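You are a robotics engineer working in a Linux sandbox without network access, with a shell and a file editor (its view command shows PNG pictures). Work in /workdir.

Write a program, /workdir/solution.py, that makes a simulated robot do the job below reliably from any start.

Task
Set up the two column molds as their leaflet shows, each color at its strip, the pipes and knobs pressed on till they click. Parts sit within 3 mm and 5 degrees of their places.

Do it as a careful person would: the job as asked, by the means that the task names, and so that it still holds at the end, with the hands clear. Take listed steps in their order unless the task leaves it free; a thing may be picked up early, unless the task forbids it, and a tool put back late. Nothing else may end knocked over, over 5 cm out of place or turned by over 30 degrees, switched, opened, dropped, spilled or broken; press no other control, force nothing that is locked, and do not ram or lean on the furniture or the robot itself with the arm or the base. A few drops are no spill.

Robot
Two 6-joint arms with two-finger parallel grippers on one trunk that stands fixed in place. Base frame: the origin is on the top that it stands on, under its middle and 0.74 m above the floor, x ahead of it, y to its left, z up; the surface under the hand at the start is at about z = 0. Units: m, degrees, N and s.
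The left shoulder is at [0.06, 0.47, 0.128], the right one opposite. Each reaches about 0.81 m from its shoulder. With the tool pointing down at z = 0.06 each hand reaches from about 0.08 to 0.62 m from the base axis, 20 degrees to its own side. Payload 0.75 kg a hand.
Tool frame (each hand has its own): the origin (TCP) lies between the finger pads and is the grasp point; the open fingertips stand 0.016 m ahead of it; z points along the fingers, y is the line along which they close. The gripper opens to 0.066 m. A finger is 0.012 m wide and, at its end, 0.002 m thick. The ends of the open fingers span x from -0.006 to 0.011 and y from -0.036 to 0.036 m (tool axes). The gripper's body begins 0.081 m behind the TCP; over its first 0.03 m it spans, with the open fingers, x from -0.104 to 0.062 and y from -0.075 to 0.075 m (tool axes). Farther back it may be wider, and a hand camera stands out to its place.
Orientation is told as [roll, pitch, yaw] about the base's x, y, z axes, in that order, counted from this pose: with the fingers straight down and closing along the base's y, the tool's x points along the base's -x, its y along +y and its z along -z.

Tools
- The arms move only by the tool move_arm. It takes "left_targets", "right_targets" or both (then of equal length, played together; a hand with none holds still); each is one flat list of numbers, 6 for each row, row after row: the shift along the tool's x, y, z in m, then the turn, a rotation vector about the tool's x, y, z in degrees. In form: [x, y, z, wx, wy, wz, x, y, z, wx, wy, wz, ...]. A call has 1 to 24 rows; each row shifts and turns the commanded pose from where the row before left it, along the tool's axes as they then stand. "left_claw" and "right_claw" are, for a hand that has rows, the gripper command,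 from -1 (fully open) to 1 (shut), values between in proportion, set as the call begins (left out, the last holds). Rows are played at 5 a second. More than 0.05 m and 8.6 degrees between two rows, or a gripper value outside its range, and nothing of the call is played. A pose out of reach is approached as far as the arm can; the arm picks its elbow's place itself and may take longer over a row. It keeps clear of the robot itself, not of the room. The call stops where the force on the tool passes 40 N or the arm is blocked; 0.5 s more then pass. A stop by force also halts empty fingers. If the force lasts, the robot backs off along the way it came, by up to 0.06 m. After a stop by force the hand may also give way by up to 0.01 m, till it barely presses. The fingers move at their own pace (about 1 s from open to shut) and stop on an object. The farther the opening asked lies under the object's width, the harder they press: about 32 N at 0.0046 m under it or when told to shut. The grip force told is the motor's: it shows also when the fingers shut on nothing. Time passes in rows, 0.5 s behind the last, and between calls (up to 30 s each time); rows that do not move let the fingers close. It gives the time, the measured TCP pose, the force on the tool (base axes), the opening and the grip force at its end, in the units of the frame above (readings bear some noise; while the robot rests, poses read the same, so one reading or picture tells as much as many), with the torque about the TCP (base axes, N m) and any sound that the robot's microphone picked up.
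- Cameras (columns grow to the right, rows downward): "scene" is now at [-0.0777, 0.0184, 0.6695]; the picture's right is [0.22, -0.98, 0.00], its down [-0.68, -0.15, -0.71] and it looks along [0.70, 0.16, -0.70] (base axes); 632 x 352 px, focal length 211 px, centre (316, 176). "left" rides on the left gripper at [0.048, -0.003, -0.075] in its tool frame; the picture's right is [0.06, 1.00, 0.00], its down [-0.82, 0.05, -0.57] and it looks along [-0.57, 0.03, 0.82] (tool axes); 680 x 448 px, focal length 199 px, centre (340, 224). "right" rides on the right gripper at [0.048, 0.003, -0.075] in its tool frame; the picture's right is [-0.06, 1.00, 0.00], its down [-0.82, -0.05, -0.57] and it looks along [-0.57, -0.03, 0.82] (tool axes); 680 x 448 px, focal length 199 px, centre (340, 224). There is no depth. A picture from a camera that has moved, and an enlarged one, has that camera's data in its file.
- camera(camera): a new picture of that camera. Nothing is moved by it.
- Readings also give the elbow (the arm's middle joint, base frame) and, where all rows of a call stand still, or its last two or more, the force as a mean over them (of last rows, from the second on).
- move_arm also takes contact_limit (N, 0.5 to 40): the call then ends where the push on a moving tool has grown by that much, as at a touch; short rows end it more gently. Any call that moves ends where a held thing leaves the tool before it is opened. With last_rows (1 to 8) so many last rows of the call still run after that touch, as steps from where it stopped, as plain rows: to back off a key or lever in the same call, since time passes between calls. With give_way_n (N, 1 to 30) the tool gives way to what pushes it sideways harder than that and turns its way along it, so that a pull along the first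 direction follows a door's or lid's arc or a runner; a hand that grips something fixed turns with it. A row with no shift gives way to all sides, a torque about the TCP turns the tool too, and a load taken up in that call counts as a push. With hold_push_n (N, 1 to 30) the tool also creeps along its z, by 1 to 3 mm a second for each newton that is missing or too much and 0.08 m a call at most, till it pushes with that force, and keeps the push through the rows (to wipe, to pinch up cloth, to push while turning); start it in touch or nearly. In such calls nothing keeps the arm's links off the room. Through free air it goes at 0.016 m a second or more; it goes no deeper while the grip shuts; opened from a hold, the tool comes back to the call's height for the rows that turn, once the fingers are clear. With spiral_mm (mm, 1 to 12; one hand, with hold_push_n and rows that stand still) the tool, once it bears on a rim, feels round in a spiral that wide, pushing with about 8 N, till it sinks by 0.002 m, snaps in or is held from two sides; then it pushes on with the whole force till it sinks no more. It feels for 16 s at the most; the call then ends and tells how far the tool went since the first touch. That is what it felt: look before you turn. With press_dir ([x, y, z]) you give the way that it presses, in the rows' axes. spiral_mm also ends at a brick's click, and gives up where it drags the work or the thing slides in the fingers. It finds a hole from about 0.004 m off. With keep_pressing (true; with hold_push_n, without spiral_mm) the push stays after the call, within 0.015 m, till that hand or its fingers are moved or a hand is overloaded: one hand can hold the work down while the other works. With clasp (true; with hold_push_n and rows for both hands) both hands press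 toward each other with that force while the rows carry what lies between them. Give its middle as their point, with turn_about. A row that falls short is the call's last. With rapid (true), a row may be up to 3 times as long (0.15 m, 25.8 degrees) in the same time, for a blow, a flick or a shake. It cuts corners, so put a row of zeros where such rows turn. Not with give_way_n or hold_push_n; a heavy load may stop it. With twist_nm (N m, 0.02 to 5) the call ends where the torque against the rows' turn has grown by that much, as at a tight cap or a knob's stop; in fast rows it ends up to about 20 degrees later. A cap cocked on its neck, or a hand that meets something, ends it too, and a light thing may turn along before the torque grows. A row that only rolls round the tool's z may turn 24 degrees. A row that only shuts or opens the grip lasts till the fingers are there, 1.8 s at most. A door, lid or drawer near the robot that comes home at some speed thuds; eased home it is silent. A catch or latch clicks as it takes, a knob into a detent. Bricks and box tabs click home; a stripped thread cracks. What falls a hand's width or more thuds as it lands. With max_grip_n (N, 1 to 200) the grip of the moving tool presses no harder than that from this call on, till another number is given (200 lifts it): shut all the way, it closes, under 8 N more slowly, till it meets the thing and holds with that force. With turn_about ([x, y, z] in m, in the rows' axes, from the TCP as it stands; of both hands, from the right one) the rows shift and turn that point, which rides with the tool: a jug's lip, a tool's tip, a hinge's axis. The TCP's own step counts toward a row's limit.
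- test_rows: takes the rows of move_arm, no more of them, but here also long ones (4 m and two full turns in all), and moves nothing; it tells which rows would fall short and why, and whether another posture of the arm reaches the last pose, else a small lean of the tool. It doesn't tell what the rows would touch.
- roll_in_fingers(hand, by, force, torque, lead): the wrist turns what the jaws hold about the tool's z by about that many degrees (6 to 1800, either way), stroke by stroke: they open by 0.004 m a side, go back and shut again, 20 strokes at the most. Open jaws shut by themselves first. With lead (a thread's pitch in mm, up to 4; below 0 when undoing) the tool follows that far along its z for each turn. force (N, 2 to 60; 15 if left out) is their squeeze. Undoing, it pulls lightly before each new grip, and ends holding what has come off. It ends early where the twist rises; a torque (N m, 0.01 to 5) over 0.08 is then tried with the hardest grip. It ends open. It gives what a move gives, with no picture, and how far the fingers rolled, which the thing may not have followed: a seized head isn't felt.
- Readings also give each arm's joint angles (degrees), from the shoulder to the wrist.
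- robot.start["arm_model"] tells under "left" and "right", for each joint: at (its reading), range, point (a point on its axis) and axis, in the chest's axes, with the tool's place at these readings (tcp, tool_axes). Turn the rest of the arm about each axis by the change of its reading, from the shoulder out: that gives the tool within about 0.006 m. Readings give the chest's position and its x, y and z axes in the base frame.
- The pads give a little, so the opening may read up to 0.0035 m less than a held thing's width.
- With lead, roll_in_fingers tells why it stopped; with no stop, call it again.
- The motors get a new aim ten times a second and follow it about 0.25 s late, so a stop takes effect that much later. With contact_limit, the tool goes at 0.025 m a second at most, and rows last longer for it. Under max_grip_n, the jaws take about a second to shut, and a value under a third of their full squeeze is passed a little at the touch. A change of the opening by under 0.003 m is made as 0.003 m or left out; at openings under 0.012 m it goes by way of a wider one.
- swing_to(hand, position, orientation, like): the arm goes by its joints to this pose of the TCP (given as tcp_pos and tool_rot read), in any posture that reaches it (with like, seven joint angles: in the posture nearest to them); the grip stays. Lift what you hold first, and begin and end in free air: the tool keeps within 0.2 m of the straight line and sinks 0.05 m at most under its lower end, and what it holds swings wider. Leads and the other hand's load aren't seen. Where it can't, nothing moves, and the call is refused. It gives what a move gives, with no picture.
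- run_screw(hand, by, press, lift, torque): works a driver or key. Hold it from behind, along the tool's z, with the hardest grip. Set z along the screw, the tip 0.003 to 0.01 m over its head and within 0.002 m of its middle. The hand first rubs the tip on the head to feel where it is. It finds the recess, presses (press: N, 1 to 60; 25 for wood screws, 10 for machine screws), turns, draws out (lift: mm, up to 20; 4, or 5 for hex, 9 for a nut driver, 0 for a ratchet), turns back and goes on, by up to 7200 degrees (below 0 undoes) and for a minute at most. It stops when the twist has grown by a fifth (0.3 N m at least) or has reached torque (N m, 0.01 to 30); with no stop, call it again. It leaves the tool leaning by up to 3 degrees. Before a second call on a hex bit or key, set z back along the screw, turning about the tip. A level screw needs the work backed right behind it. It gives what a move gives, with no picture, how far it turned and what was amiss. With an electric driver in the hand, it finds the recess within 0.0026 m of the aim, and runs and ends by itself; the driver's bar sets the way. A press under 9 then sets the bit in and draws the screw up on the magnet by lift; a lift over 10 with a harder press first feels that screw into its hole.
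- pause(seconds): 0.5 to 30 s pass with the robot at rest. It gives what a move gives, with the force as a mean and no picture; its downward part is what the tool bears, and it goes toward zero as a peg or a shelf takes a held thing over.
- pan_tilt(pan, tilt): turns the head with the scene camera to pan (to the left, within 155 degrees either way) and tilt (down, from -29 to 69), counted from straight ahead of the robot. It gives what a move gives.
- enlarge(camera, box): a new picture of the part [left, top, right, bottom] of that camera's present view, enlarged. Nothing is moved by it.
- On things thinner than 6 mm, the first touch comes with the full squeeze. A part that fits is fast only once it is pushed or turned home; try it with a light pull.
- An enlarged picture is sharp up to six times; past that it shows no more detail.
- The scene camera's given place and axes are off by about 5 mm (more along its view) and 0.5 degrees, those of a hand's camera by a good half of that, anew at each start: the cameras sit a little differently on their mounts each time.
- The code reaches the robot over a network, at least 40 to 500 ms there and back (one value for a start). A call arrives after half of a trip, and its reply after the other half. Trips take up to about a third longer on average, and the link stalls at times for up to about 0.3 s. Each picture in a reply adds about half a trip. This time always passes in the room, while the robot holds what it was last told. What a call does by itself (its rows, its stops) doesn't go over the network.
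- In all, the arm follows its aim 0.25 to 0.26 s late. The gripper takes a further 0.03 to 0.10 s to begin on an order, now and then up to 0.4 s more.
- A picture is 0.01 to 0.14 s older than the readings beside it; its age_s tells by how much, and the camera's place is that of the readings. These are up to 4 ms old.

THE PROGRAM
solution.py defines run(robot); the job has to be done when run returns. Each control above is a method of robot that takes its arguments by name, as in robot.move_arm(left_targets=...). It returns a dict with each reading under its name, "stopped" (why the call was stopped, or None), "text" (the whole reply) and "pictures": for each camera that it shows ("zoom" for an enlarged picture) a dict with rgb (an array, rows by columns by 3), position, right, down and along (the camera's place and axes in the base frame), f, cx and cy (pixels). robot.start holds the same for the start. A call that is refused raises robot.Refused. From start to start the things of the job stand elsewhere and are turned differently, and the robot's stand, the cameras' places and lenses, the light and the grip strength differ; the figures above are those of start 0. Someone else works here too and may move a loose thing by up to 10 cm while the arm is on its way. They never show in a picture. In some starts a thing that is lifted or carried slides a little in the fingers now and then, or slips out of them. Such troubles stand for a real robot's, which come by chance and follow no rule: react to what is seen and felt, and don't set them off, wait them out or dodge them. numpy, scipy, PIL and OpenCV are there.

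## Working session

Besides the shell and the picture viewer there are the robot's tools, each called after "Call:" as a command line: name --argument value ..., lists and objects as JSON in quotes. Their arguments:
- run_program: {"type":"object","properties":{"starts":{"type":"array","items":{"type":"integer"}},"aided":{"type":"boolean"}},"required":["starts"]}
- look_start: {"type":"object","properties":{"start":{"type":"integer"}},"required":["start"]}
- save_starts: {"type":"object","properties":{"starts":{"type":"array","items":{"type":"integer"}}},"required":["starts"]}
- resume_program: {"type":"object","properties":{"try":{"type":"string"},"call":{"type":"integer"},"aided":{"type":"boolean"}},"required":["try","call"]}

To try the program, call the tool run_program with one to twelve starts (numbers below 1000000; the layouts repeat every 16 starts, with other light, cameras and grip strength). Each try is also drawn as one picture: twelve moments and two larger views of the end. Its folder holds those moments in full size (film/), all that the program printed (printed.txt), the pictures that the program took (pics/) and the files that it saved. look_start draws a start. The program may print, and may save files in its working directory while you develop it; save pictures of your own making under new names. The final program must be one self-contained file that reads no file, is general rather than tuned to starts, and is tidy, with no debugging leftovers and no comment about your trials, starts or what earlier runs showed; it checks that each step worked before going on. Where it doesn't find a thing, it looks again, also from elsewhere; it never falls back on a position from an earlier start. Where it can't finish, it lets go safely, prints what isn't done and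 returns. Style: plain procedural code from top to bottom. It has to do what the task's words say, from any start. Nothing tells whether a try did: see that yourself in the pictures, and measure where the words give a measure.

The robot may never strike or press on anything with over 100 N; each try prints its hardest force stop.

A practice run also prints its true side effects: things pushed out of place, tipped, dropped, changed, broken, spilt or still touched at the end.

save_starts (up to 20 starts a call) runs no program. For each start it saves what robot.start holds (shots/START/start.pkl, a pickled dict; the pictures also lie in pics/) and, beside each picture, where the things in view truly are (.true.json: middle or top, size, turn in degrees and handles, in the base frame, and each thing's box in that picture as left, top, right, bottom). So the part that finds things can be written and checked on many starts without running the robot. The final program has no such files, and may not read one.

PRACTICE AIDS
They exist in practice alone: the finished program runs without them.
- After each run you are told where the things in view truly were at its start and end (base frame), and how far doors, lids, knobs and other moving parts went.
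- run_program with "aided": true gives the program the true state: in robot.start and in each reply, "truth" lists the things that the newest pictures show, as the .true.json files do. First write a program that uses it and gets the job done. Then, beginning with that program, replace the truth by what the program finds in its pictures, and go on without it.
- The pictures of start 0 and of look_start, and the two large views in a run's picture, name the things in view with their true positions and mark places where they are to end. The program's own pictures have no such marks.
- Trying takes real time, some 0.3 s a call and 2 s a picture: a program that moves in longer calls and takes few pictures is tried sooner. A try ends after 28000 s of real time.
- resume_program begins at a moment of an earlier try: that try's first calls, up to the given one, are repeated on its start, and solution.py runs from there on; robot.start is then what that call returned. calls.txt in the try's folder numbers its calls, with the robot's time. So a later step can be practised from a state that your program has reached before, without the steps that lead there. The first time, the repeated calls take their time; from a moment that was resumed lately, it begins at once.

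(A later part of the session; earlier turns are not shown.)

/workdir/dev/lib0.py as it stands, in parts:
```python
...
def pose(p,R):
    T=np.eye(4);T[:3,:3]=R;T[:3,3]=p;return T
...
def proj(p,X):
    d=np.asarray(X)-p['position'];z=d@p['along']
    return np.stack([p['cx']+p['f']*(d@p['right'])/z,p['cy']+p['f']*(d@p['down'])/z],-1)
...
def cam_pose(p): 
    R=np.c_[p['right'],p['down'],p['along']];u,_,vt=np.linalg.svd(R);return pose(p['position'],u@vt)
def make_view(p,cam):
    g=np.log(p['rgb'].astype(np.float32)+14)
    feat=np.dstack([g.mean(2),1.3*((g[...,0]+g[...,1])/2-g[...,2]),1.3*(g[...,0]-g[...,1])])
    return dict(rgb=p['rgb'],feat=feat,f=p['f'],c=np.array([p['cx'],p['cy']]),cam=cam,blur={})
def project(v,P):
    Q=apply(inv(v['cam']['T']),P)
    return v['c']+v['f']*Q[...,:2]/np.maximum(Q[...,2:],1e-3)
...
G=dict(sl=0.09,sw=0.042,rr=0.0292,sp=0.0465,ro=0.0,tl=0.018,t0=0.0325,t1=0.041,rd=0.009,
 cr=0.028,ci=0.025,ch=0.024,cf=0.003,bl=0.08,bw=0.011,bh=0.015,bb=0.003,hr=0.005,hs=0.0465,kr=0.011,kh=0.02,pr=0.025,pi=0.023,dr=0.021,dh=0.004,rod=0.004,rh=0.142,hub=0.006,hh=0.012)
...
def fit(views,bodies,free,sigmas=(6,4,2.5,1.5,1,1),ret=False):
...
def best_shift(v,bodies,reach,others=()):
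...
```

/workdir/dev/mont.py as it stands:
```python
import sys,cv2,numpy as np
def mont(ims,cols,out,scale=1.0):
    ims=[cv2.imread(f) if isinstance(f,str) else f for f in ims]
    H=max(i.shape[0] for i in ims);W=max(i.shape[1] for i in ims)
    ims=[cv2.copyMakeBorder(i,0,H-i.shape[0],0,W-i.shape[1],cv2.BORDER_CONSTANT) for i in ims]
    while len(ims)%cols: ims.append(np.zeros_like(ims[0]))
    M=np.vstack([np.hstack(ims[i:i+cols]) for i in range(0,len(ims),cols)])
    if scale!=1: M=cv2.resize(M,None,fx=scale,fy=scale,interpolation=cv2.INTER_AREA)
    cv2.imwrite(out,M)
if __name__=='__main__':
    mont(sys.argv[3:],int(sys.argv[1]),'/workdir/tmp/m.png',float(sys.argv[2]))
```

View /workdir/tmp/m.png

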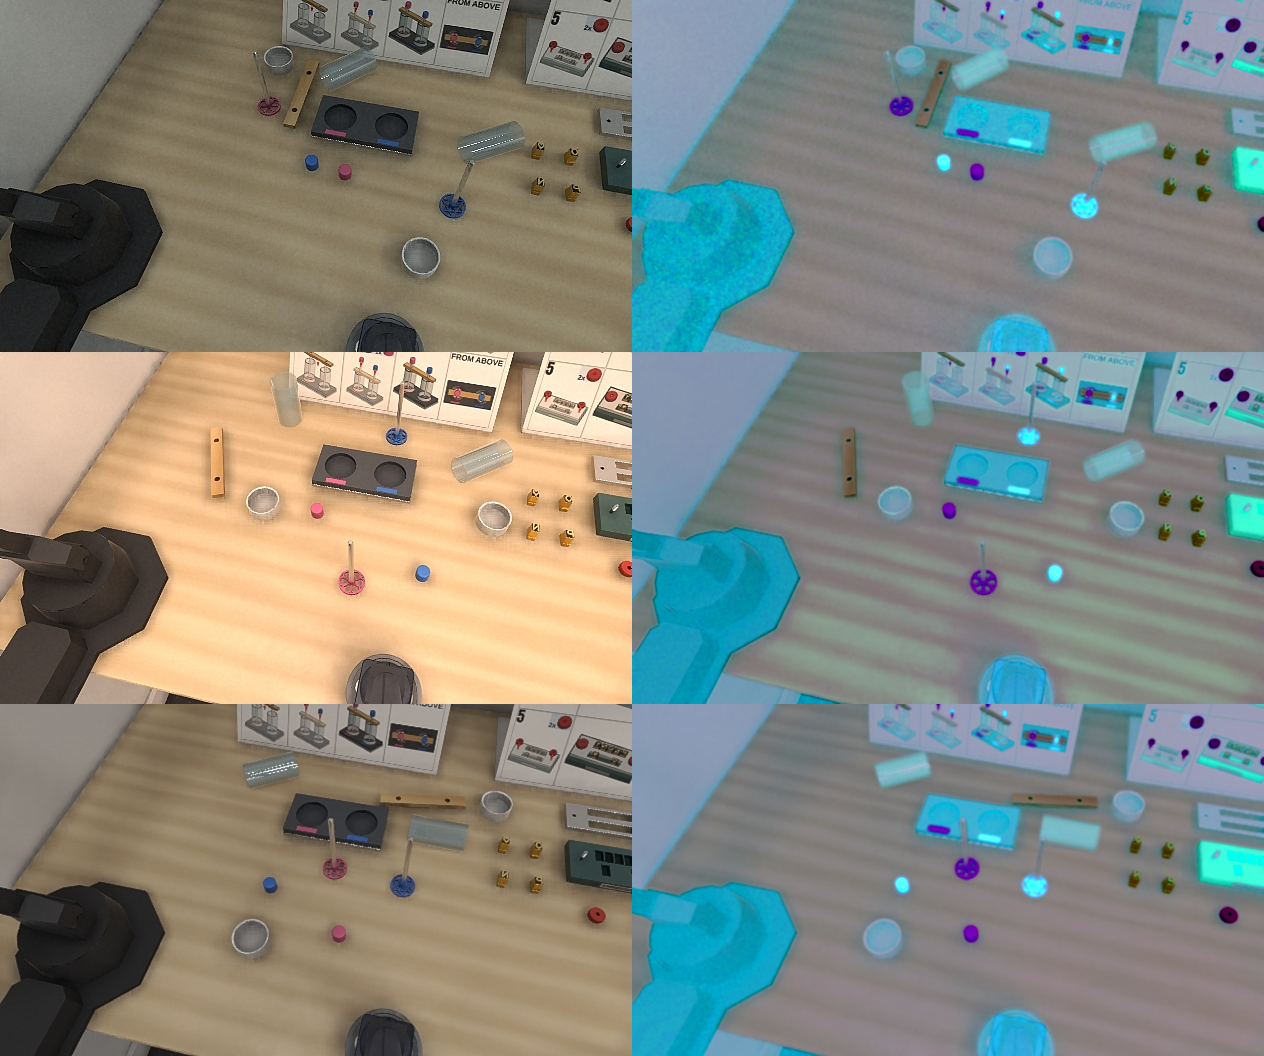

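```bash
cd /workdir/dev; cat > t5.py <<'E'
from shape0 import *
from mont import mont
np.set_printoptions(suppress=True,linewidth=200,precision=2)
G.update(sw=.04245,rr=.0292,sp=.0466,tl=.0185,t0=.032,t1=.0407,bb=.0035)
for s in(1,3,4,13,14):
    L=pickle.load(open(f'../runs/007_start{s}/log.pkl','rb'));p=L[1]['pic'];truth=L[0]['r2']['truth']
    g=np.log(cv2.GaussianBlur(p['rgb'].astype(np.float32),(0,0),0.8)+6);F=np.dstack([g.mean(2),(g[...,0]+g[...,1])/2-g[...,2],g[...,0]-g[...,1]])
    x,y=np.meshgrid(np.linspace(.12,.45,30),np.linspace(-.2,.3,30));uv=proj(p,np.c_[x.ravel(),y.ravel(),0*x.ravel()]).astype(int)
    w=np.median(F[uv[:,1],uv[:,0]],0);D=F-w
    C0=cam_pose(p);cam=dict(T=C0.copy(),T0=C0.copy(),sig=np.array([.01]*3+[.006]*3));v=make_view(p,cam)
    B=[dict(kind='stand',T=pose([.365,.15 if s==14 else .1,0],np.eye(3)))]
    sh,sc=best_shift(v,B,15);cam['T']=cam['T']@pose([0,0,0],Rot.from_rotvec([sh[1]/v['f'],-sh[0]/v['f'],0]).as_matrix());fit([v],B,[cam],(3,2,1,1))
    def st(name,P):
        uv=project(v,np.array(P)).astype(int);d=D[uv[:,1],uv[:,0]];return f"{name} {np.median(d,0)} sd{d.std(0)[1:]}"
    rng=np.random.default_rng(0);o=[]
    for t in sorted(truth,key=lambda t:t['name']):
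        c=np.array(t['centre']);n=t['name'];u=rng.uniform(-1,1,(100,3))
        if 'cup' in n: o.append(st('cup',c+u*[.015,.015,0]))
        if 'mold pipe' in n: o.append(st('pipe',c+u*.015))
        if 'knob' in n: o.append(st(n[:4],c+u*.004))
        if 'bar' in n: o.append(st('bar',c+[0,0,.007]+u*[.005,.005,0]))
        if 'screen' in n: o.append(st(n[:4]+'S',c*[1,1,0]+u*[.012,.012,0]))
    o.append(st('stand',B[0]['T'][:3,3]+[0,0,.022]+u*[.02,.08,0]));o.append(st('leaf',[.545,.1,.02]+u*[.003,.15,.005]))
    print(s,w,sh,round(B[0]['q'],2));print(' | '.join(o))
E
python3 t5.py; python3 - <<'E'
import pickle,sys
sys.path.insert(0,'/workdir/dev')
from mont import mont
ims=[]
for s in(1,3,14):
    L=pickle.load(open(f'/workdir/runs/007_start{s}/log.pkl','rb'))
    for e in L:
        if 'mold pipe' in e['tag'] or 'screen' in e['tag']: ims.append(e['pic']['rgb'][:,166:466,::-1])
mont(ims,4,'/workdir/tmp/m.png')
E
```

```text
1 [4.77 0.26 0.08] [3 4] 0.95
blue [-0.34 -1.01 -0.59] sd[0.03 0.03] | blueS [-0.66 -0.78 -0.38] sd[0.16 0.11] | pipe [-0.08 -0.3  -0.19] sd[0.02 0.01] | pipe [-0.06 -0.3  -0.18] sd[0.02 0.02] | pinkS [-0.6  -0.14  0.42] sd[0.04 0.16] | pink [-0.15 -0.21  0.58] sd[0.01 0.02] | cup [-0.21 -0.24 -0.11] sd[0.02 0.01] | cup [-0.04 -0.25 -0.11] sd[0.01 0.01] | bar [-0.18  0.19  0.1 ] sd[0.01 0.01] | stand [-0.96 -0.35 -0.16] sd[0.02 0.02] | leaf [ 0.19 -0.22 -0.09] sd[0.02 0.02]
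3 [5.28 0.4  0.21] [2 2] 0.96
blue [-0.27 -0.94 -0.58] sd[0.02 0.02] | blueS [-0.74 -0.87 -0.43] sd[0.13 0.11] | pipe [-0.21 -0.2  -0.12] sd[0.03 0.01] | pipe [-0.07 -0.27 -0.16] sd[0.03 0.02] | pinkS [-0.41 -0.06  0.31] sd[0.04 0.16] | pink [-0.15 -0.23  0.5 ] sd[0.01 0.03] | cup [-0.12 -0.21 -0.08] sd[0.01 0.  ] | cup [-0.07 -0.21 -0.08] sd[0. 0.] | bar [-0.17  0.24  0.11] sd[0.02 0.01] | stand [-0.9  -0.3  -0.12] sd[0.01 0.01] | leaf [-0.01 -0.21 -0.09] sd[0.03 0.03]
4 [4.85 0.38 0.15] [-2 -2] 0.94
blue [-0.36 -1.   -0.57] sd[0.02 0.02] | blueS [-0.77 -0.86 -0.41] sd[0.13 0.11] | pipe [-0.05 -0.29 -0.17] sd[0.02 0.01] | pipe [-0.1  -0.28 -0.17] sd[0.02 0.01] | pinkS [-0.71 -0.14  0.45] sd[0.05 0.14] | pink [-0.13 -0.23  0.6 ] sd[0.   0.02] | cup [-0.23 -0.25 -0.1 ] sd[0.01 0.01] | cup [-0.11 -0.24 -0.1 ] sd[0.01 0.  ] | bar [-0.14  0.22  0.11] sd[0.01 0.01] | stand [-0.98 -0.34 -0.15] sd[0.01 0.01] | leaf [ 0.18 -0.23 -0.08] sd[0.01 0.01]
13 [5.04 0.23 0.08] [-1 -5] 0.96
blue [-0.33 -0.98 -0.62] sd[0.03 0.03] | blueS [-0.8  -0.91 -0.49] sd[0.11 0.1 ] | pipe [-0.12 -0.29 -0.18] sd[0.03 0.02] | pipe [-0.13 -0.27 -0.17] sd[0.01 0.01] | pinkS [-0.57 -0.13  0.48] sd[0.04 0.14] | pink [-0.13 -0.22  0.57] sd[0.   0.01] | cup [-0.13 -0.23 -0.1 ] sd[0.01 0.  ] | cup [-0.04 -0.23 -0.1 ] sd[0.01 0.  ] | bar [-0.16  0.21  0.07] sd[0.02 0.01] | stand [-0.95 -0.33 -0.15] sd[0.01 0.01] | leaf [ 0.11 -0.21 -0.09] sd[0.03 0.02]
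14 [4.86 0.28 0.12] [1 3] 0.92
blue [-0.34 -1.01 -0.58] sd[0.03 0.03] | blueS [-0.58 -0.87 -0.42] sd[0.08 0.08] | pipe [ 0.06 -0.3  -0.17] sd[0.02 0.01] | pipe [-0.07 -0.28 -0.17] sd[0.02 0.01] | pinkS [-0.49 -0.14  0.42] sd[0.03 0.14] | pink [-0.09 -0.23  0.57] sd[0.   0.01] | cup [-0.09 -0.25 -0.1 ] sd[0. 0.] | cup [-0.08 -0.24 -0.1 ] sd[0.01 0.01] | bar [-0.11  0.2   0.09] sd[0.02 0.01] | stand [-0.94 -0.35 -0.15] sd[0.04 0.02] | leaf [ 0.23 -0.23 -0.08] sd[0.08 0.03]
```

View /workdir/tmp/m.png

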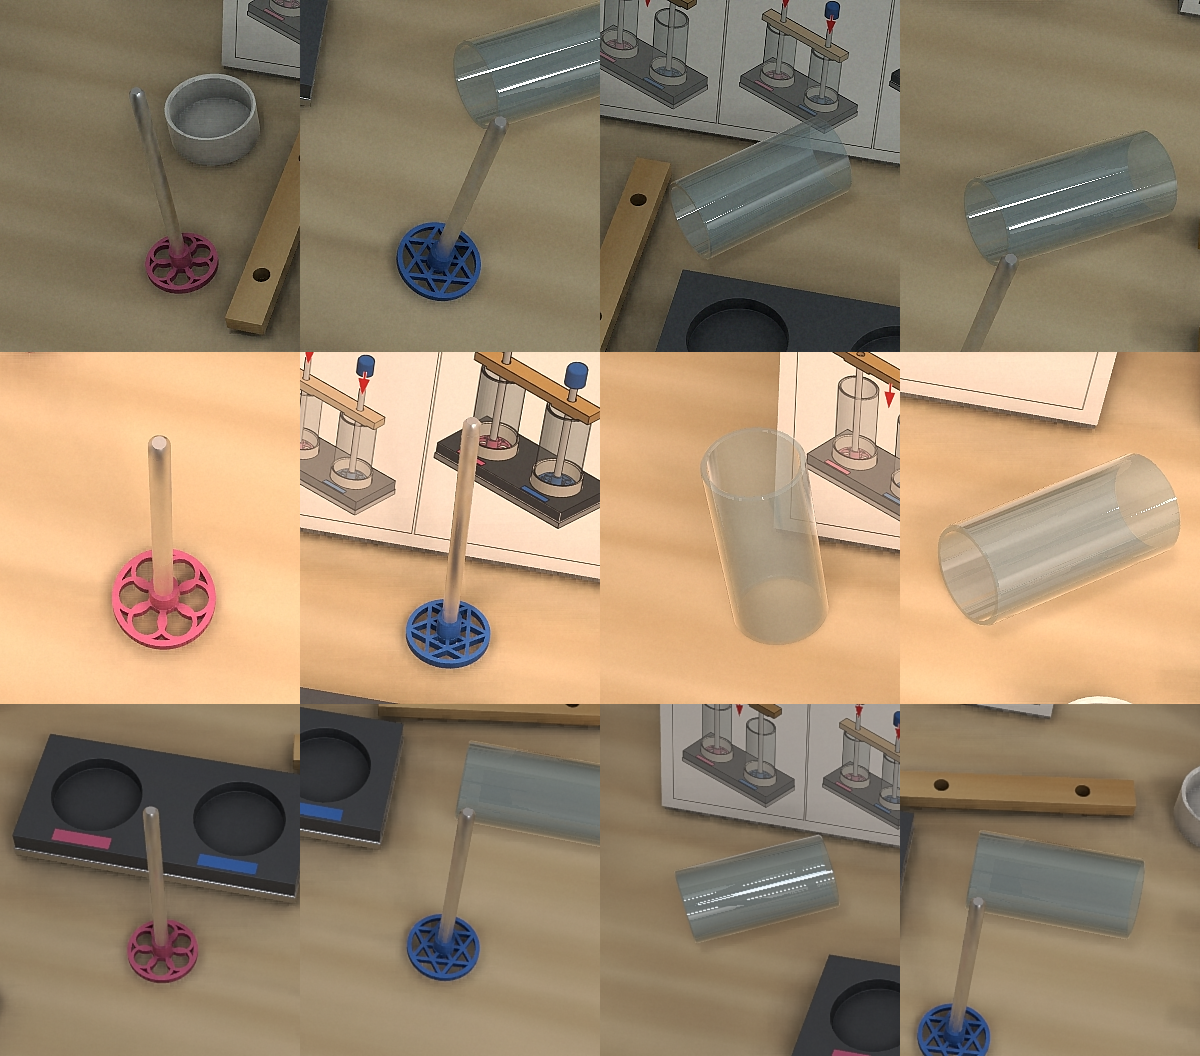

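```bash
cd /workdir; ls; ls dev runs tmp | head -100; wc -l dev/*.py
```

```text
dev
pics
runs
shots
solution.py
start0
tmp
dev:
base0.py
fit0.py
kin0.py
lib0.py
mont.py
shape0.py
t1.py
t2.py
t3.py
t4.py
t5.py

runs:
002_start0
003_start0
004_start0
004_start5
005_start8
006_start8
007_start1
007_start13
007_start14
007_start3
007_start4
007_start9

tmp:
err5.pkl
err5b.pkl
m.png
m0.png
m1.png
m2.png
   43 dev/base0.py
  137 dev/fit0.py
   57 dev/kin0.py
  237 dev/lib0.py
   11 dev/mont.py
   26 dev/shape0.py
   19 dev/t1.py
   11 dev/t2.py
   25 dev/t3.py
   12 dev/t4.py
   24 dev/t5.py
  602 total
```

```bash
cd /workdir; cat dev/kin0.py dev/base0.py
```

```text
SH={'left':np.array([0.06,0.47,0.128]),'right':np.array([0.06,-0.47,0.128])}
SG={'left':-1,'right':1}
LO=np.array([-175,-104,2,-175,-105,-175.]);HI=np.array([175,70,178,175,126,175.])
def rx(a):
    c,s=np.cos(a),np.sin(a);return np.array([[1,0,0],[0,c,-s],[0,s,c]])
def ry(a):
    c,s=np.cos(a),np.sin(a);return np.array([[c,0,s],[0,1,0],[-s,0,c]])
def rz(a):
    c,s=np.cos(a),np.sin(a);return np.array([[c,-s,0],[s,c,0],[0,0,1]])
RT=np.array([[0,0,1.],[0,1,0],[-1,0,0]])
UP=np.array([0.05955,0,0.3]);FORE=0.3;TOOL=0.1998
def fk(h,q,full=False):
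    a=np.radians(q);s=SG[h]
    R1=rz(s*a[0]);R2=R1@ry(a[1]);E=SH[h]+R2@UP
    R3=R2@ry(a[2]-np.pi/2);W=E+R3[:,0]*FORE
    R4=R3@rx(s*a[3]);R5=R4@ry(a[4]);R6=R5@rx(s*a[5])
    T=pose(W+R6[:,0]*TOOL,R6@RT)
    if full: return T,[SH[h],SH[h],E,W,W,W],[s*R1[:,2],R1[:,1],R1[:,1],s*R3[:,0],R4[:,1],s*R5[:,0]]
    return T
def ik(h,T):
    s=SG[h];W=T[:3,3]-T[:3,2]*TOOL-SH[h]
    hd=np.arctan2(W[1],W[0]);r=np.hypot(W[0],W[1]);D=np.linalg.norm(W);L=np.linalg.norm(UP)
    if D>L+FORE-0.004 or D<0.1: return None
    e1=np.arctan2(W[2],r)+np.arccos((L*L+D*D-FORE**2)/(2*L*D))
    q2=np.arctan2(UP[2],UP[0])-e1
    e2=np.arctan2(W[2]-L*np.sin(e1),r-L*np.cos(e1))
    q3=np.pi/2-q2-e2
    M=(rz(hd)@ry(-e2)).T@T[:3,:3]@RT.T
    q5=np.arccos(np.clip(M[0,0],-1,1));q4=np.arctan2(M[1,0],-M[2,0]);q6=np.arctan2(M[0,1],M[0,2])
    q=np.degrees([s*hd,q2,q3,s*q4,q5,s*q6])
    return q if np.all(q>LO+2) and np.all(q<HI-2) else None
def joints(r,h): return np.delete(np.array(r[h+'_joint angles'],float),2)
def goq(h,q,**kw):
    q0=ik(h,S.cmd[h]);n=1
    while True:
        Ts=[fk(h,q0+(q-q0)*i/n) for i in range(n+1)]
        rr=[rows_between(a,b,0.045,8) for a,b in zip(Ts,Ts[1:])]
        if all(len(x)==1 for x in rr): break
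        n+=1
    rows=[x[0] for x in rr]
    while rows:
        part,rows=rows[:24],rows[24:]
        S.r=S.robot.move_arm(**{h+'_targets':[float(x) for row in part for x in row]},**kw)
        if S.r['stopped']:
            print('STOP',S.r['stopped']);S.cmd[h]=read(S.r,h);return S.r
    S.cmd[h]=Ts[-1]
    return S.r
def jac(h,q):
    T,P,A=fk(h,q,True)
    return np.array([np.r_[a,np.cross(a,T[:3,3]-p)] for p,a in zip(P,A)]).T
def joints2(r,h):
    q=joints(r,h);T,P,A=fk(h,q,True);J=jac(h,q);d=twist(read(r,h),T)
    Je=np.zeros((3,6))
    for j in(0,1): Je[:,j]=np.cross(A[j],P[2]-P[j])
    M=np.vstack([np.eye(6)/0.0006,J[:3]/0.0006,J[3:]/0.0001,Je/0.0001])
    y=np.r_[np.zeros(6),d[:3]/0.0006,d[3:]/0.0001,(np.array(r[h+'_elbow'])-P[2])/0.0001]
    return q+np.degrees(np.linalg.lstsq(M,y,rcond=None)[0])
import numpy as np, pickle, time
from scipy.spatial.transform import Rotation as Rot
R0=np.diag([-1.,1,-1])
def rpy2R(r): return Rot.from_euler('xyz',r,degrees=True).as_matrix()@R0
def R2rpy(R): return Rot.from_matrix(R@R0).as_euler('xyz',degrees=True)
def pose(p,R):
    T=np.eye(4);T[:3,:3]=R;T[:3,3]=p;return T
def read(r,h): return pose(r[h+'_tcp_pos'],rpy2R(r[h+'_tool_rot']))
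def rows_between(A,B,step=0.04,astep=7):
    rv=Rot.from_matrix(A[:3,:3].T@B[:3,:3]).as_rotvec()
    d=B[:3,3]-A[:3,3]
    n=int(max(1,np.ceil(np.linalg.norm(d)/step),np.ceil(np.degrees(np.linalg.norm(rv))/astep)))
    rows=[]
    for i in range(n):
        R=A[:3,:3]@Rot.from_rotvec(rv*i/n).as_matrix()
        rows.append(list(R.T@d/n)+list(np.degrees(rv)/n))
    return rows
class S: pass
def init(robot):
    S.robot=robot;S.r=robot.start;S.cmd={h:read(robot.start,h) for h in('left','right')};S.log=[]
def show(h,tag=''):
    r=S.r;T=read(r,h);C=S.cmd[h]
    print(tag,'t',r['clock'],h,r[h+'_tcp_pos'],r[h+'_tool_rot'],'err mm',np.round((T[:3,3]-C[:3,3])*1000,1),'deg',np.round(Rot.from_matrix(T[:3,:3]@C[:3,:3].T).as_rotvec(degrees=True),1),'F',r[h+'_ft_force'],'w',r[h+'_grip_width'],'q',r[h+'_joint angles'],r['stopped'])
def goto(h,T,**kw):
    rows=rows_between(S.cmd[h],T)
    while rows:
        part,rows=rows[:24],rows[24:]
        S.r=S.robot.move_arm(**{h+'_targets':[float(x) for row in part for x in row]},**kw)
    S.cmd[h]=T.copy()
    return S.r
def snap(cam,box=None,tag=''):
    r=S.robot.camera(camera=cam) if box is None else S.robot.enlarge(camera=cam,box=box)
    p=r['pictures'][cam if box is None else 'zoom']
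    S.log.append(dict(cam=cam,box=box,tag=tag,pic=p,r={k:v for k,v in S.r.items() if k!='pictures'},r2={k:v for k,v in r.items() if k!='pictures'},cmd={k:v.copy() for k,v in S.cmd.items()}))
    return p
def dump(): pickle.dump(S.log,open('log.pkl','wb'))
def proj(p,X):
    d=np.asarray(X)-p['position'];z=d@p['along']
    return np.stack([p['cx']+p['f']*(d@p['right'])/z,p['cy']+p['f']*(d@p['down'])/z],-1)
def zoom_at(cam,p,X,k=6,tag=''):
    H,W=p['rgb'].shape[:2];u,v=proj(p,X);w,h=W/k,H/k
    l=int(np.clip(u-w/2,0,W-w-1));t=int(np.clip(v-h/2,0,H-h-1))
    return snap(cam,[l,t,l+int(round(w)),t+int(round(h))],tag)
```

```bash
cd /workdir; cat dev/fit0.py dev/shape0.py dev/mont.py
```

```text
import cv2
def inv(T): return pose(-T[:3,:3].T@T[:3,3],T[:3,:3].T)
def apply(T,P): return np.asarray(P)@T[:3,:3].T+T[:3,3]
def unit(v): return v/np.linalg.norm(v,axis=-1,keepdims=True)
def cam_pose(p): 
    R=np.c_[p['right'],p['down'],p['along']];u,_,vt=np.linalg.svd(R);return pose(p['position'],u@vt)
def make_view(p,cam):
    g=np.log(p['rgb'].astype(np.float32)+14)
    feat=np.dstack([g.mean(2),1.3*((g[...,0]+g[...,1])/2-g[...,2]),1.3*(g[...,0]-g[...,1])])
    return dict(rgb=p['rgb'],feat=feat,f=p['f'],c=np.array([p['cx'],p['cy']]),cam=cam,blur={})
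def project(v,P):
    Q=apply(inv(v['cam']['T']),P)
    return v['c']+v['f']*Q[...,:2]/np.maximum(Q[...,2:],1e-3)
def seg(a,b,step):
    a,b=np.array(a,float),np.array(b,float);n=int(np.clip(np.linalg.norm(b-a)/step,2,120))
    t=(np.arange(n)+0.5)/n
    return np.c_[a+np.outer(t,b-a),np.tile(unit(b-a),(n,1))]
def ring(r,z,step,x=0,y=0):
    n=int(np.clip(2*np.pi*r/step,16,200));a=np.arange(n)*2*np.pi/n
    return np.c_[x+r*np.cos(a),y+r*np.sin(a),np.full(n,z),-np.sin(a),np.cos(a),np.zeros(n)]
def rect(x0,x1,y0,y1,z,step):
    c=[(x0,y0,z),(x1,y0,z),(x1,y1,z),(x0,y1,z)]
    return np.vstack([seg(c[i],c[(i+1)%4],step) for i in range(4)])
def flanks(r,z0,z1,eye,step):
    d=np.hypot(eye[0],eye[1])
    if d<r*1.05: return np.zeros((0,6))
    a=np.arctan2(eye[1],eye[0])+np.array([1,-1])*np.arccos(r/d)
    return np.vstack([seg([r*np.cos(b),r*np.sin(b),z0],[r*np.cos(b),r*np.sin(b),z1],step) for b in a])
G=dict(sl=0.09,sw=0.042,rr=0.0292,sp=0.0465,ro=0.0,tl=0.018,t0=0.0325,t1=0.041,rd=0.009,
 cr=0.028,ci=0.025,ch=0.024,cf=0.003,bl=0.08,bw=0.011,bh=0.015,bb=0.003,hr=0.005,hs=0.0465,kr=0.011,kh=0.02,pr=0.025,pi=0.023,dr=0.021,dh=0.004,rod=0.004,rh=0.142,hub=0.006,hh=0.012)
def outline(kind,eye,step):
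    g=G
    if kind=='stand':
        E=[rect(-g['sw'],g['sw'],-g['sl'],g['sl'],0.022,step)]
        for s in(-1,1):
            E+=[ring(g['rr'],0.022,step,g['ro'],s*g['sp']),rect(-g['t1'],-g['t0'],s*g['sp']-g['tl'],s*g['sp']+g['tl'],0.022,step)]
    elif kind=='cup':
        E=[ring(g['cr'],g['ch'],step),ring(g['ci'],g['ch'],step),ring(g['cr'],0,step),flanks(g['cr'],0,g['ch'],eye,step)]
    elif kind=='bar':
        E=[rect(-g['bw'],g['bw'],-g['bl'],g['bl'],g['bh'],step),rect(-g['bw'],g['bw'],-g['bl'],g['bl'],g['bb'],step)]+[ring(g['hr'],g['bh'],step,0,s*g['hs']) for s in(-1,1)]
    elif kind=='knob':
        E=[ring(g['kr'],0.0,step),flanks(g['kr'],0,g['kh']-0.002,eye,step)]
    elif kind=='pipe':
        E=[ring(g['pr'],-0.05,step),ring(g['pr'],0.05,step),flanks(g['pr'],-0.05,0.05,eye,step)]
    elif kind=='screen':
        E=[ring(g['dr'],0,step),ring(g['dr'],g['dh'],step),flanks(g['rod'],g['hh'],g['rh']-0.002,eye,step)]
    return np.vstack(E)
def solids(kind):
    g=G
    return {'stand':[('box',[-g['sw'],-g['sl'],0],[g['sw'],g['sl'],0.022])],'cup':[('tube',g['ci'],g['cr'],0,g['ch']),('tube',0,g['cr'],0,g['cf'])],
     'bar':[('box',[-g['bw'],-g['bl'],g['bb']],[g['bw'],g['bl'],g['bh']])],'knob':[('tube',0,g['kr'],0,g['kh'])],'pipe':[],'screen':[('tube',0,g['dr'],0,g['dh']),('tube',0,g['rod'],0,g['rh'])]}[kind]
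def inside_radius(P,D,r):
    a=(D[:,:2]**2).sum(1)+1e-12;b=(P[:,:2]*D[:,:2]).sum(1);c=(P[:,:2]**2).sum(1)-r*r
    s=np.sqrt(np.maximum(b*b-a*c,0));return (-b-s)/a,(-b+s)/a
def hidden(P,eye,bodies):
    out=np.zeros(len(P),bool);e=0.00025
    for b in bodies:
        I=inv(b['T']);Q=apply(I,P);D=apply(I,eye)-Q;D=np.where(np.abs(D)<1e-9,1e-9,D)
        for s in solids(b['kind']):
            if s[0]=='box':
                t0,t1=(np.array(s[1])+e-Q)/D,(np.array(s[2])-e-Q)/D
                out|=np.maximum(np.minimum(t0,t1).max(1),0)<np.minimum(np.maximum(t0,t1).min(1),1)
            else:
                t0,t1=(s[3]+e-Q[:,2])/D[:,2],(s[4]-e-Q[:,2])/D[:,2];a,c=inside_radius(Q,D,s[2]-e)
                a=np.maximum(np.maximum(np.minimum(t0,t1),a),0);c=np.minimum(np.minimum(np.maximum(t0,t1),c),1)
                i0,i1=inside_radius(Q,D,s[1]+e if s[1] else 0)
                out|=(c>a)&~((i0<=a)&(i1>=c))
    return out
def samples(v,b,bodies,gap=4):
    eye=v['cam']['T'][:3,3];T=b['T'];e=apply(inv(T),eye)
    E=outline(b['kind'],e,gap*np.linalg.norm(e)/v['f'])
    P=apply(T,E[:,:3]);uv=project(v,P);H,W=v['rgb'].shape[:2]
    ok=(uv[:,0]>2)&(uv[:,0]<W-2)&(uv[:,1]>2)&(uv[:,1]<H-2)&((P-eye)@v['cam']['T'][:3,2]>0.02)
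    ok[ok]=~hidden(P[ok],eye,bodies)
    if 'mask' in v: ok[ok]=~v['mask'][uv[ok,1].astype(int),uv[ok,0].astype(int)]
    t=unit(project(v,P+1e-4*E[:,3:]@T[:3,:3].T)-uv+1e-12)
    return E[ok,:3],uv[ok],np.c_[t[ok,1],-t[ok,0]]
def blurred(v,s):
    if s not in v['blur']: v['blur'][s]=cv2.GaussianBlur(v['feat'],(0,0),s)
    return v['blur'][s]
def profiles(v,uv,n,reach,blur):
    s=np.arange(-reach-1,reach+1.01,0.5,dtype=np.float32)
    xy=(uv[:,None]+s[None,:,None]*n[:,None]-0.5).astype(np.float32)
    f=cv2.remap(blurred(v,blur),xy[...,0],xy[...,1],cv2.INTER_LINEAR,borderMode=cv2.BORDER_REPLICATE)
    return s[1:-1],np.linalg.norm(f[:,2:]-f[:,:-2],axis=2)*(blur+0.7)*2.5
def match(v,uv,n,sigma):
    s,g=profiles(v,uv,n,int(2.5*sigma+1),0.7 if sigma<3 else 1.2)
    peak=(g[:,1:-1]>=g[:,2:])&(g[:,1:-1]>g[:,:-2])
    w=g/(g+0.25);sc=w[:,1:-1]*peak*np.exp(-0.5*(s[1:-1]/sigma)**2)
    k=sc.argmax(1)+1;i=np.arange(len(k));a,b,c=g[i,k-1],g[i,k],g[i,k+1]
    return s[k]+0.25*(a-c)/np.minimum(a-2*b+c,-1e-9)*(sc.max(1)>0),np.clip((b-0.04)/0.15,0,1)*(sc.max(1)>0)
def nudge(T,d): return pose(T[:3,3]+d[3:],Rot.from_rotvec(d[:3]).as_matrix()@T[:3,:3])
def twist(T,T0): return np.r_[Rot.from_matrix(T[:3,:3]@T0[:3,:3].T).as_rotvec(),T[:3,3]-T0[:3,3]]
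def jacobian(v,P,n):
    C=v['cam']['T'];Q=apply(inv(C),P)
    return np.c_[n,-(n*Q[:,:2]).sum(1)/Q[:,2]]*(v['f']/Q[:,2:])@C[:3,:3].T
def fit(views,bodies,free,sigmas=(6,4,2.5,1.5,1,1),ret=False):
    for f in free: f.setdefault('T0',f['T'].copy())
    slot={id(f):6*i for i,f in enumerate(free)};N=6*len(free)
    for sigma in sigmas:
        obs=[]
        for v in views:
            for b in bodies:
                L,uv,n=samples(v,b,bodies)
                if len(L)<5: continue
                d,w=match(v,uv,n,sigma);obs.append((v,b,L,uv+d[:,None]*n,n,w))
        for it in range(3):
            A=np.zeros((N,N));y=np.zeros(N);res=[]
            for f in free:
                k=slot[id(f)];A[k:k+6,k:k+6]+=np.diag(1/f['sig']**2);y[k:k+6]-=twist(f['T'],f['T0'])/f['sig']**2
            for v,b,L,e,n,w in obs:
                P=apply(b['T'],L);r=((e-project(v,P))*n).sum(1);g=jacobian(v,P,n);J=np.zeros((len(P),N))
                for f,s in((b,1),(v['cam'],-1)):
                    if id(f) in slot: J[:,slot[id(f)]:slot[id(f)]+6]=s*np.c_[np.cross(P-f['T'][:3,3],g),g]
                W=w/(1+(r/(sigma*(1,0.6,0.4)[it]))**2)/max(1,sigma)**2
                A+=J.T@(J*W[:,None]);y+=J.T@(W*r);res.append((v,b,r,w))
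            d=np.linalg.solve(A,y) if N else y
            for f in free: f['T']=nudge(f['T'],d[slot[id(f)]:slot[id(f)]+6])
    for b in bodies:
        rr=[(np.abs(r)<0.8)*(w>0.3) for v,c,r,w in res if c is b]
        b['n']=sum(map(len,rr));b['q']=np.concatenate(rr).mean() if rr else 0
    return res
def best_shift(v,bodies,reach,others=()):
    S=[samples(v,b,list(bodies)+list(others),5) for b in bodies];uv=np.vstack([s[1] for s in S]);n=np.vstack([s[2] for s in S])
    f=blurred(v,1.0);gx=cv2.Sobel(f,-1,1,0)/8;gy=cv2.Sobel(f,-1,0,1)/8
    xx,xy,yy=[np.pad(a.sum(2),reach) for a in(gx*gx,gx*gy,gy*gy)];m=2*reach+1;tot=np.zeros((m,m),np.float32)
    for (u,w),(a,b) in zip(uv.astype(int),n):
        k=np.s_[w:w+m,u:u+m];al=a*a*xx[k]+2*a*b*xy[k]+b*b*yy[k];al=np.maximum(al,0)
        tot+=al/(xx[k]+yy[k]+0.0004)*al/(xx[k]+yy[k]+1e-6)
    tot=cv2.GaussianBlur(tot,(0,0),1);j,i=np.unravel_index(tot.argmax(),tot.shape)
    return np.array([i,j])-reach,tot.max()/max(len(uv),1)
def draw(v,bodies,k=1):
    im=cv2.resize(v['rgb'][:,:,::-1],None,fx=k,fy=k,interpolation=cv2.INTER_CUBIC)
    for b in bodies:
        L,uv,n=samples(v,b,bodies)
        for u in uv: cv2.circle(im,tuple(((u*k-0.5)*16).astype(int)),10,(0,255,0),-1,cv2.LINE_AA,4)
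    return im
from lib0 import *
import lib0
def shape_fit(views,bodies,free,names,sigmas=(2,1.5,1,1,1,1)):
    for f in free: f.setdefault('T0',f['T'].copy())
    slot={id(f):6*i for i,f in enumerate(free)};N0=6*len(free);N=N0+len(names)
    for sigma in sigmas:
        A=np.zeros((N,N));y=np.zeros(N);A[range(N0,N),range(N0,N)]=1/0.002**2;rs=[]
        for f in free:
            k=slot[id(f)];A[k:k+6,k:k+6]+=np.diag(1/f['sig']**2);y[k:k+6]-=twist(f['T'],f['T0'])/f['sig']**2
        for v in views:
            for b in v.get('bodies',bodies):
                L,uv,n=samples(v,b,v.get('bodies',bodies))
                if len(L)<5: continue
                r,w=match(v,uv,n,sigma);P=apply(b['T'],L);g=jacobian(v,P,n);J=np.zeros((len(P),N))
                for f,s in((b,1),(v['cam'],-1)):
                    if id(f) in slot: J[:,slot[id(f)]:slot[id(f)]+6]=s*np.c_[np.cross(P-f['T'][:3,3],g),g]
                e=apply(inv(b['T']),v['cam']['T'][:3,3]);st=4*np.linalg.norm(e)/v['f']
                E0=outline(b['kind'],e,st)[:,:3];idx=np.abs(E0[None]-L[:,None]).sum(2).argmin(1)
                for j,nm in enumerate(names):
                    G[nm]+=1e-8;E1=outline(b['kind'],e,st)[:,:3];G[nm]-=1e-8
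                    if len(E1)==len(E0): J[:,N0+j]=(((E1-E0)[idx]/1e-8)@b['T'][:3,:3].T*g).sum(1)
                W=w/(1+(r/(sigma*0.6))**2);A+=J.T@(J*W[:,None]);y+=J.T@(W*r);rs.append(np.abs(r[w>.3]))
        d=np.linalg.solve(A,y)
        for f in free: f['T']=nudge(f['T'],d[slot[id(f)]:slot[id(f)]+6])
        for j,nm in enumerate(names): G[nm]+=d[N0+j]
    print('med',np.median(np.concatenate(rs)).round(3),{k:round(float(G[k])*1000,2) for k in names})
import sys,cv2,numpy as np
def mont(ims,cols,out,scale=1.0):
    ims=[cv2.imread(f) if isinstance(f,str) else f for f in ims]
    H=max(i.shape[0] for i in ims);W=max(i.shape[1] for i in ims)
    ims=[cv2.copyMakeBorder(i,0,H-i.shape[0],0,W-i.shape[1],cv2.BORDER_CONSTANT) for i in ims]
    while len(ims)%cols: ims.append(np.zeros_like(ims[0]))
    M=np.vstack([np.hstack(ims[i:i+cols]) for i in range(0,len(ims),cols)])
    if scale!=1: M=cv2.resize(M,None,fx=scale,fy=scale,interpolation=cv2.INTER_AREA)
    cv2.imwrite(out,M)
if __name__=='__main__':
    mont(sys.argv[3:],int(sys.argv[1]),'/workdir/tmp/m.png',float(sys.argv[2]))
```

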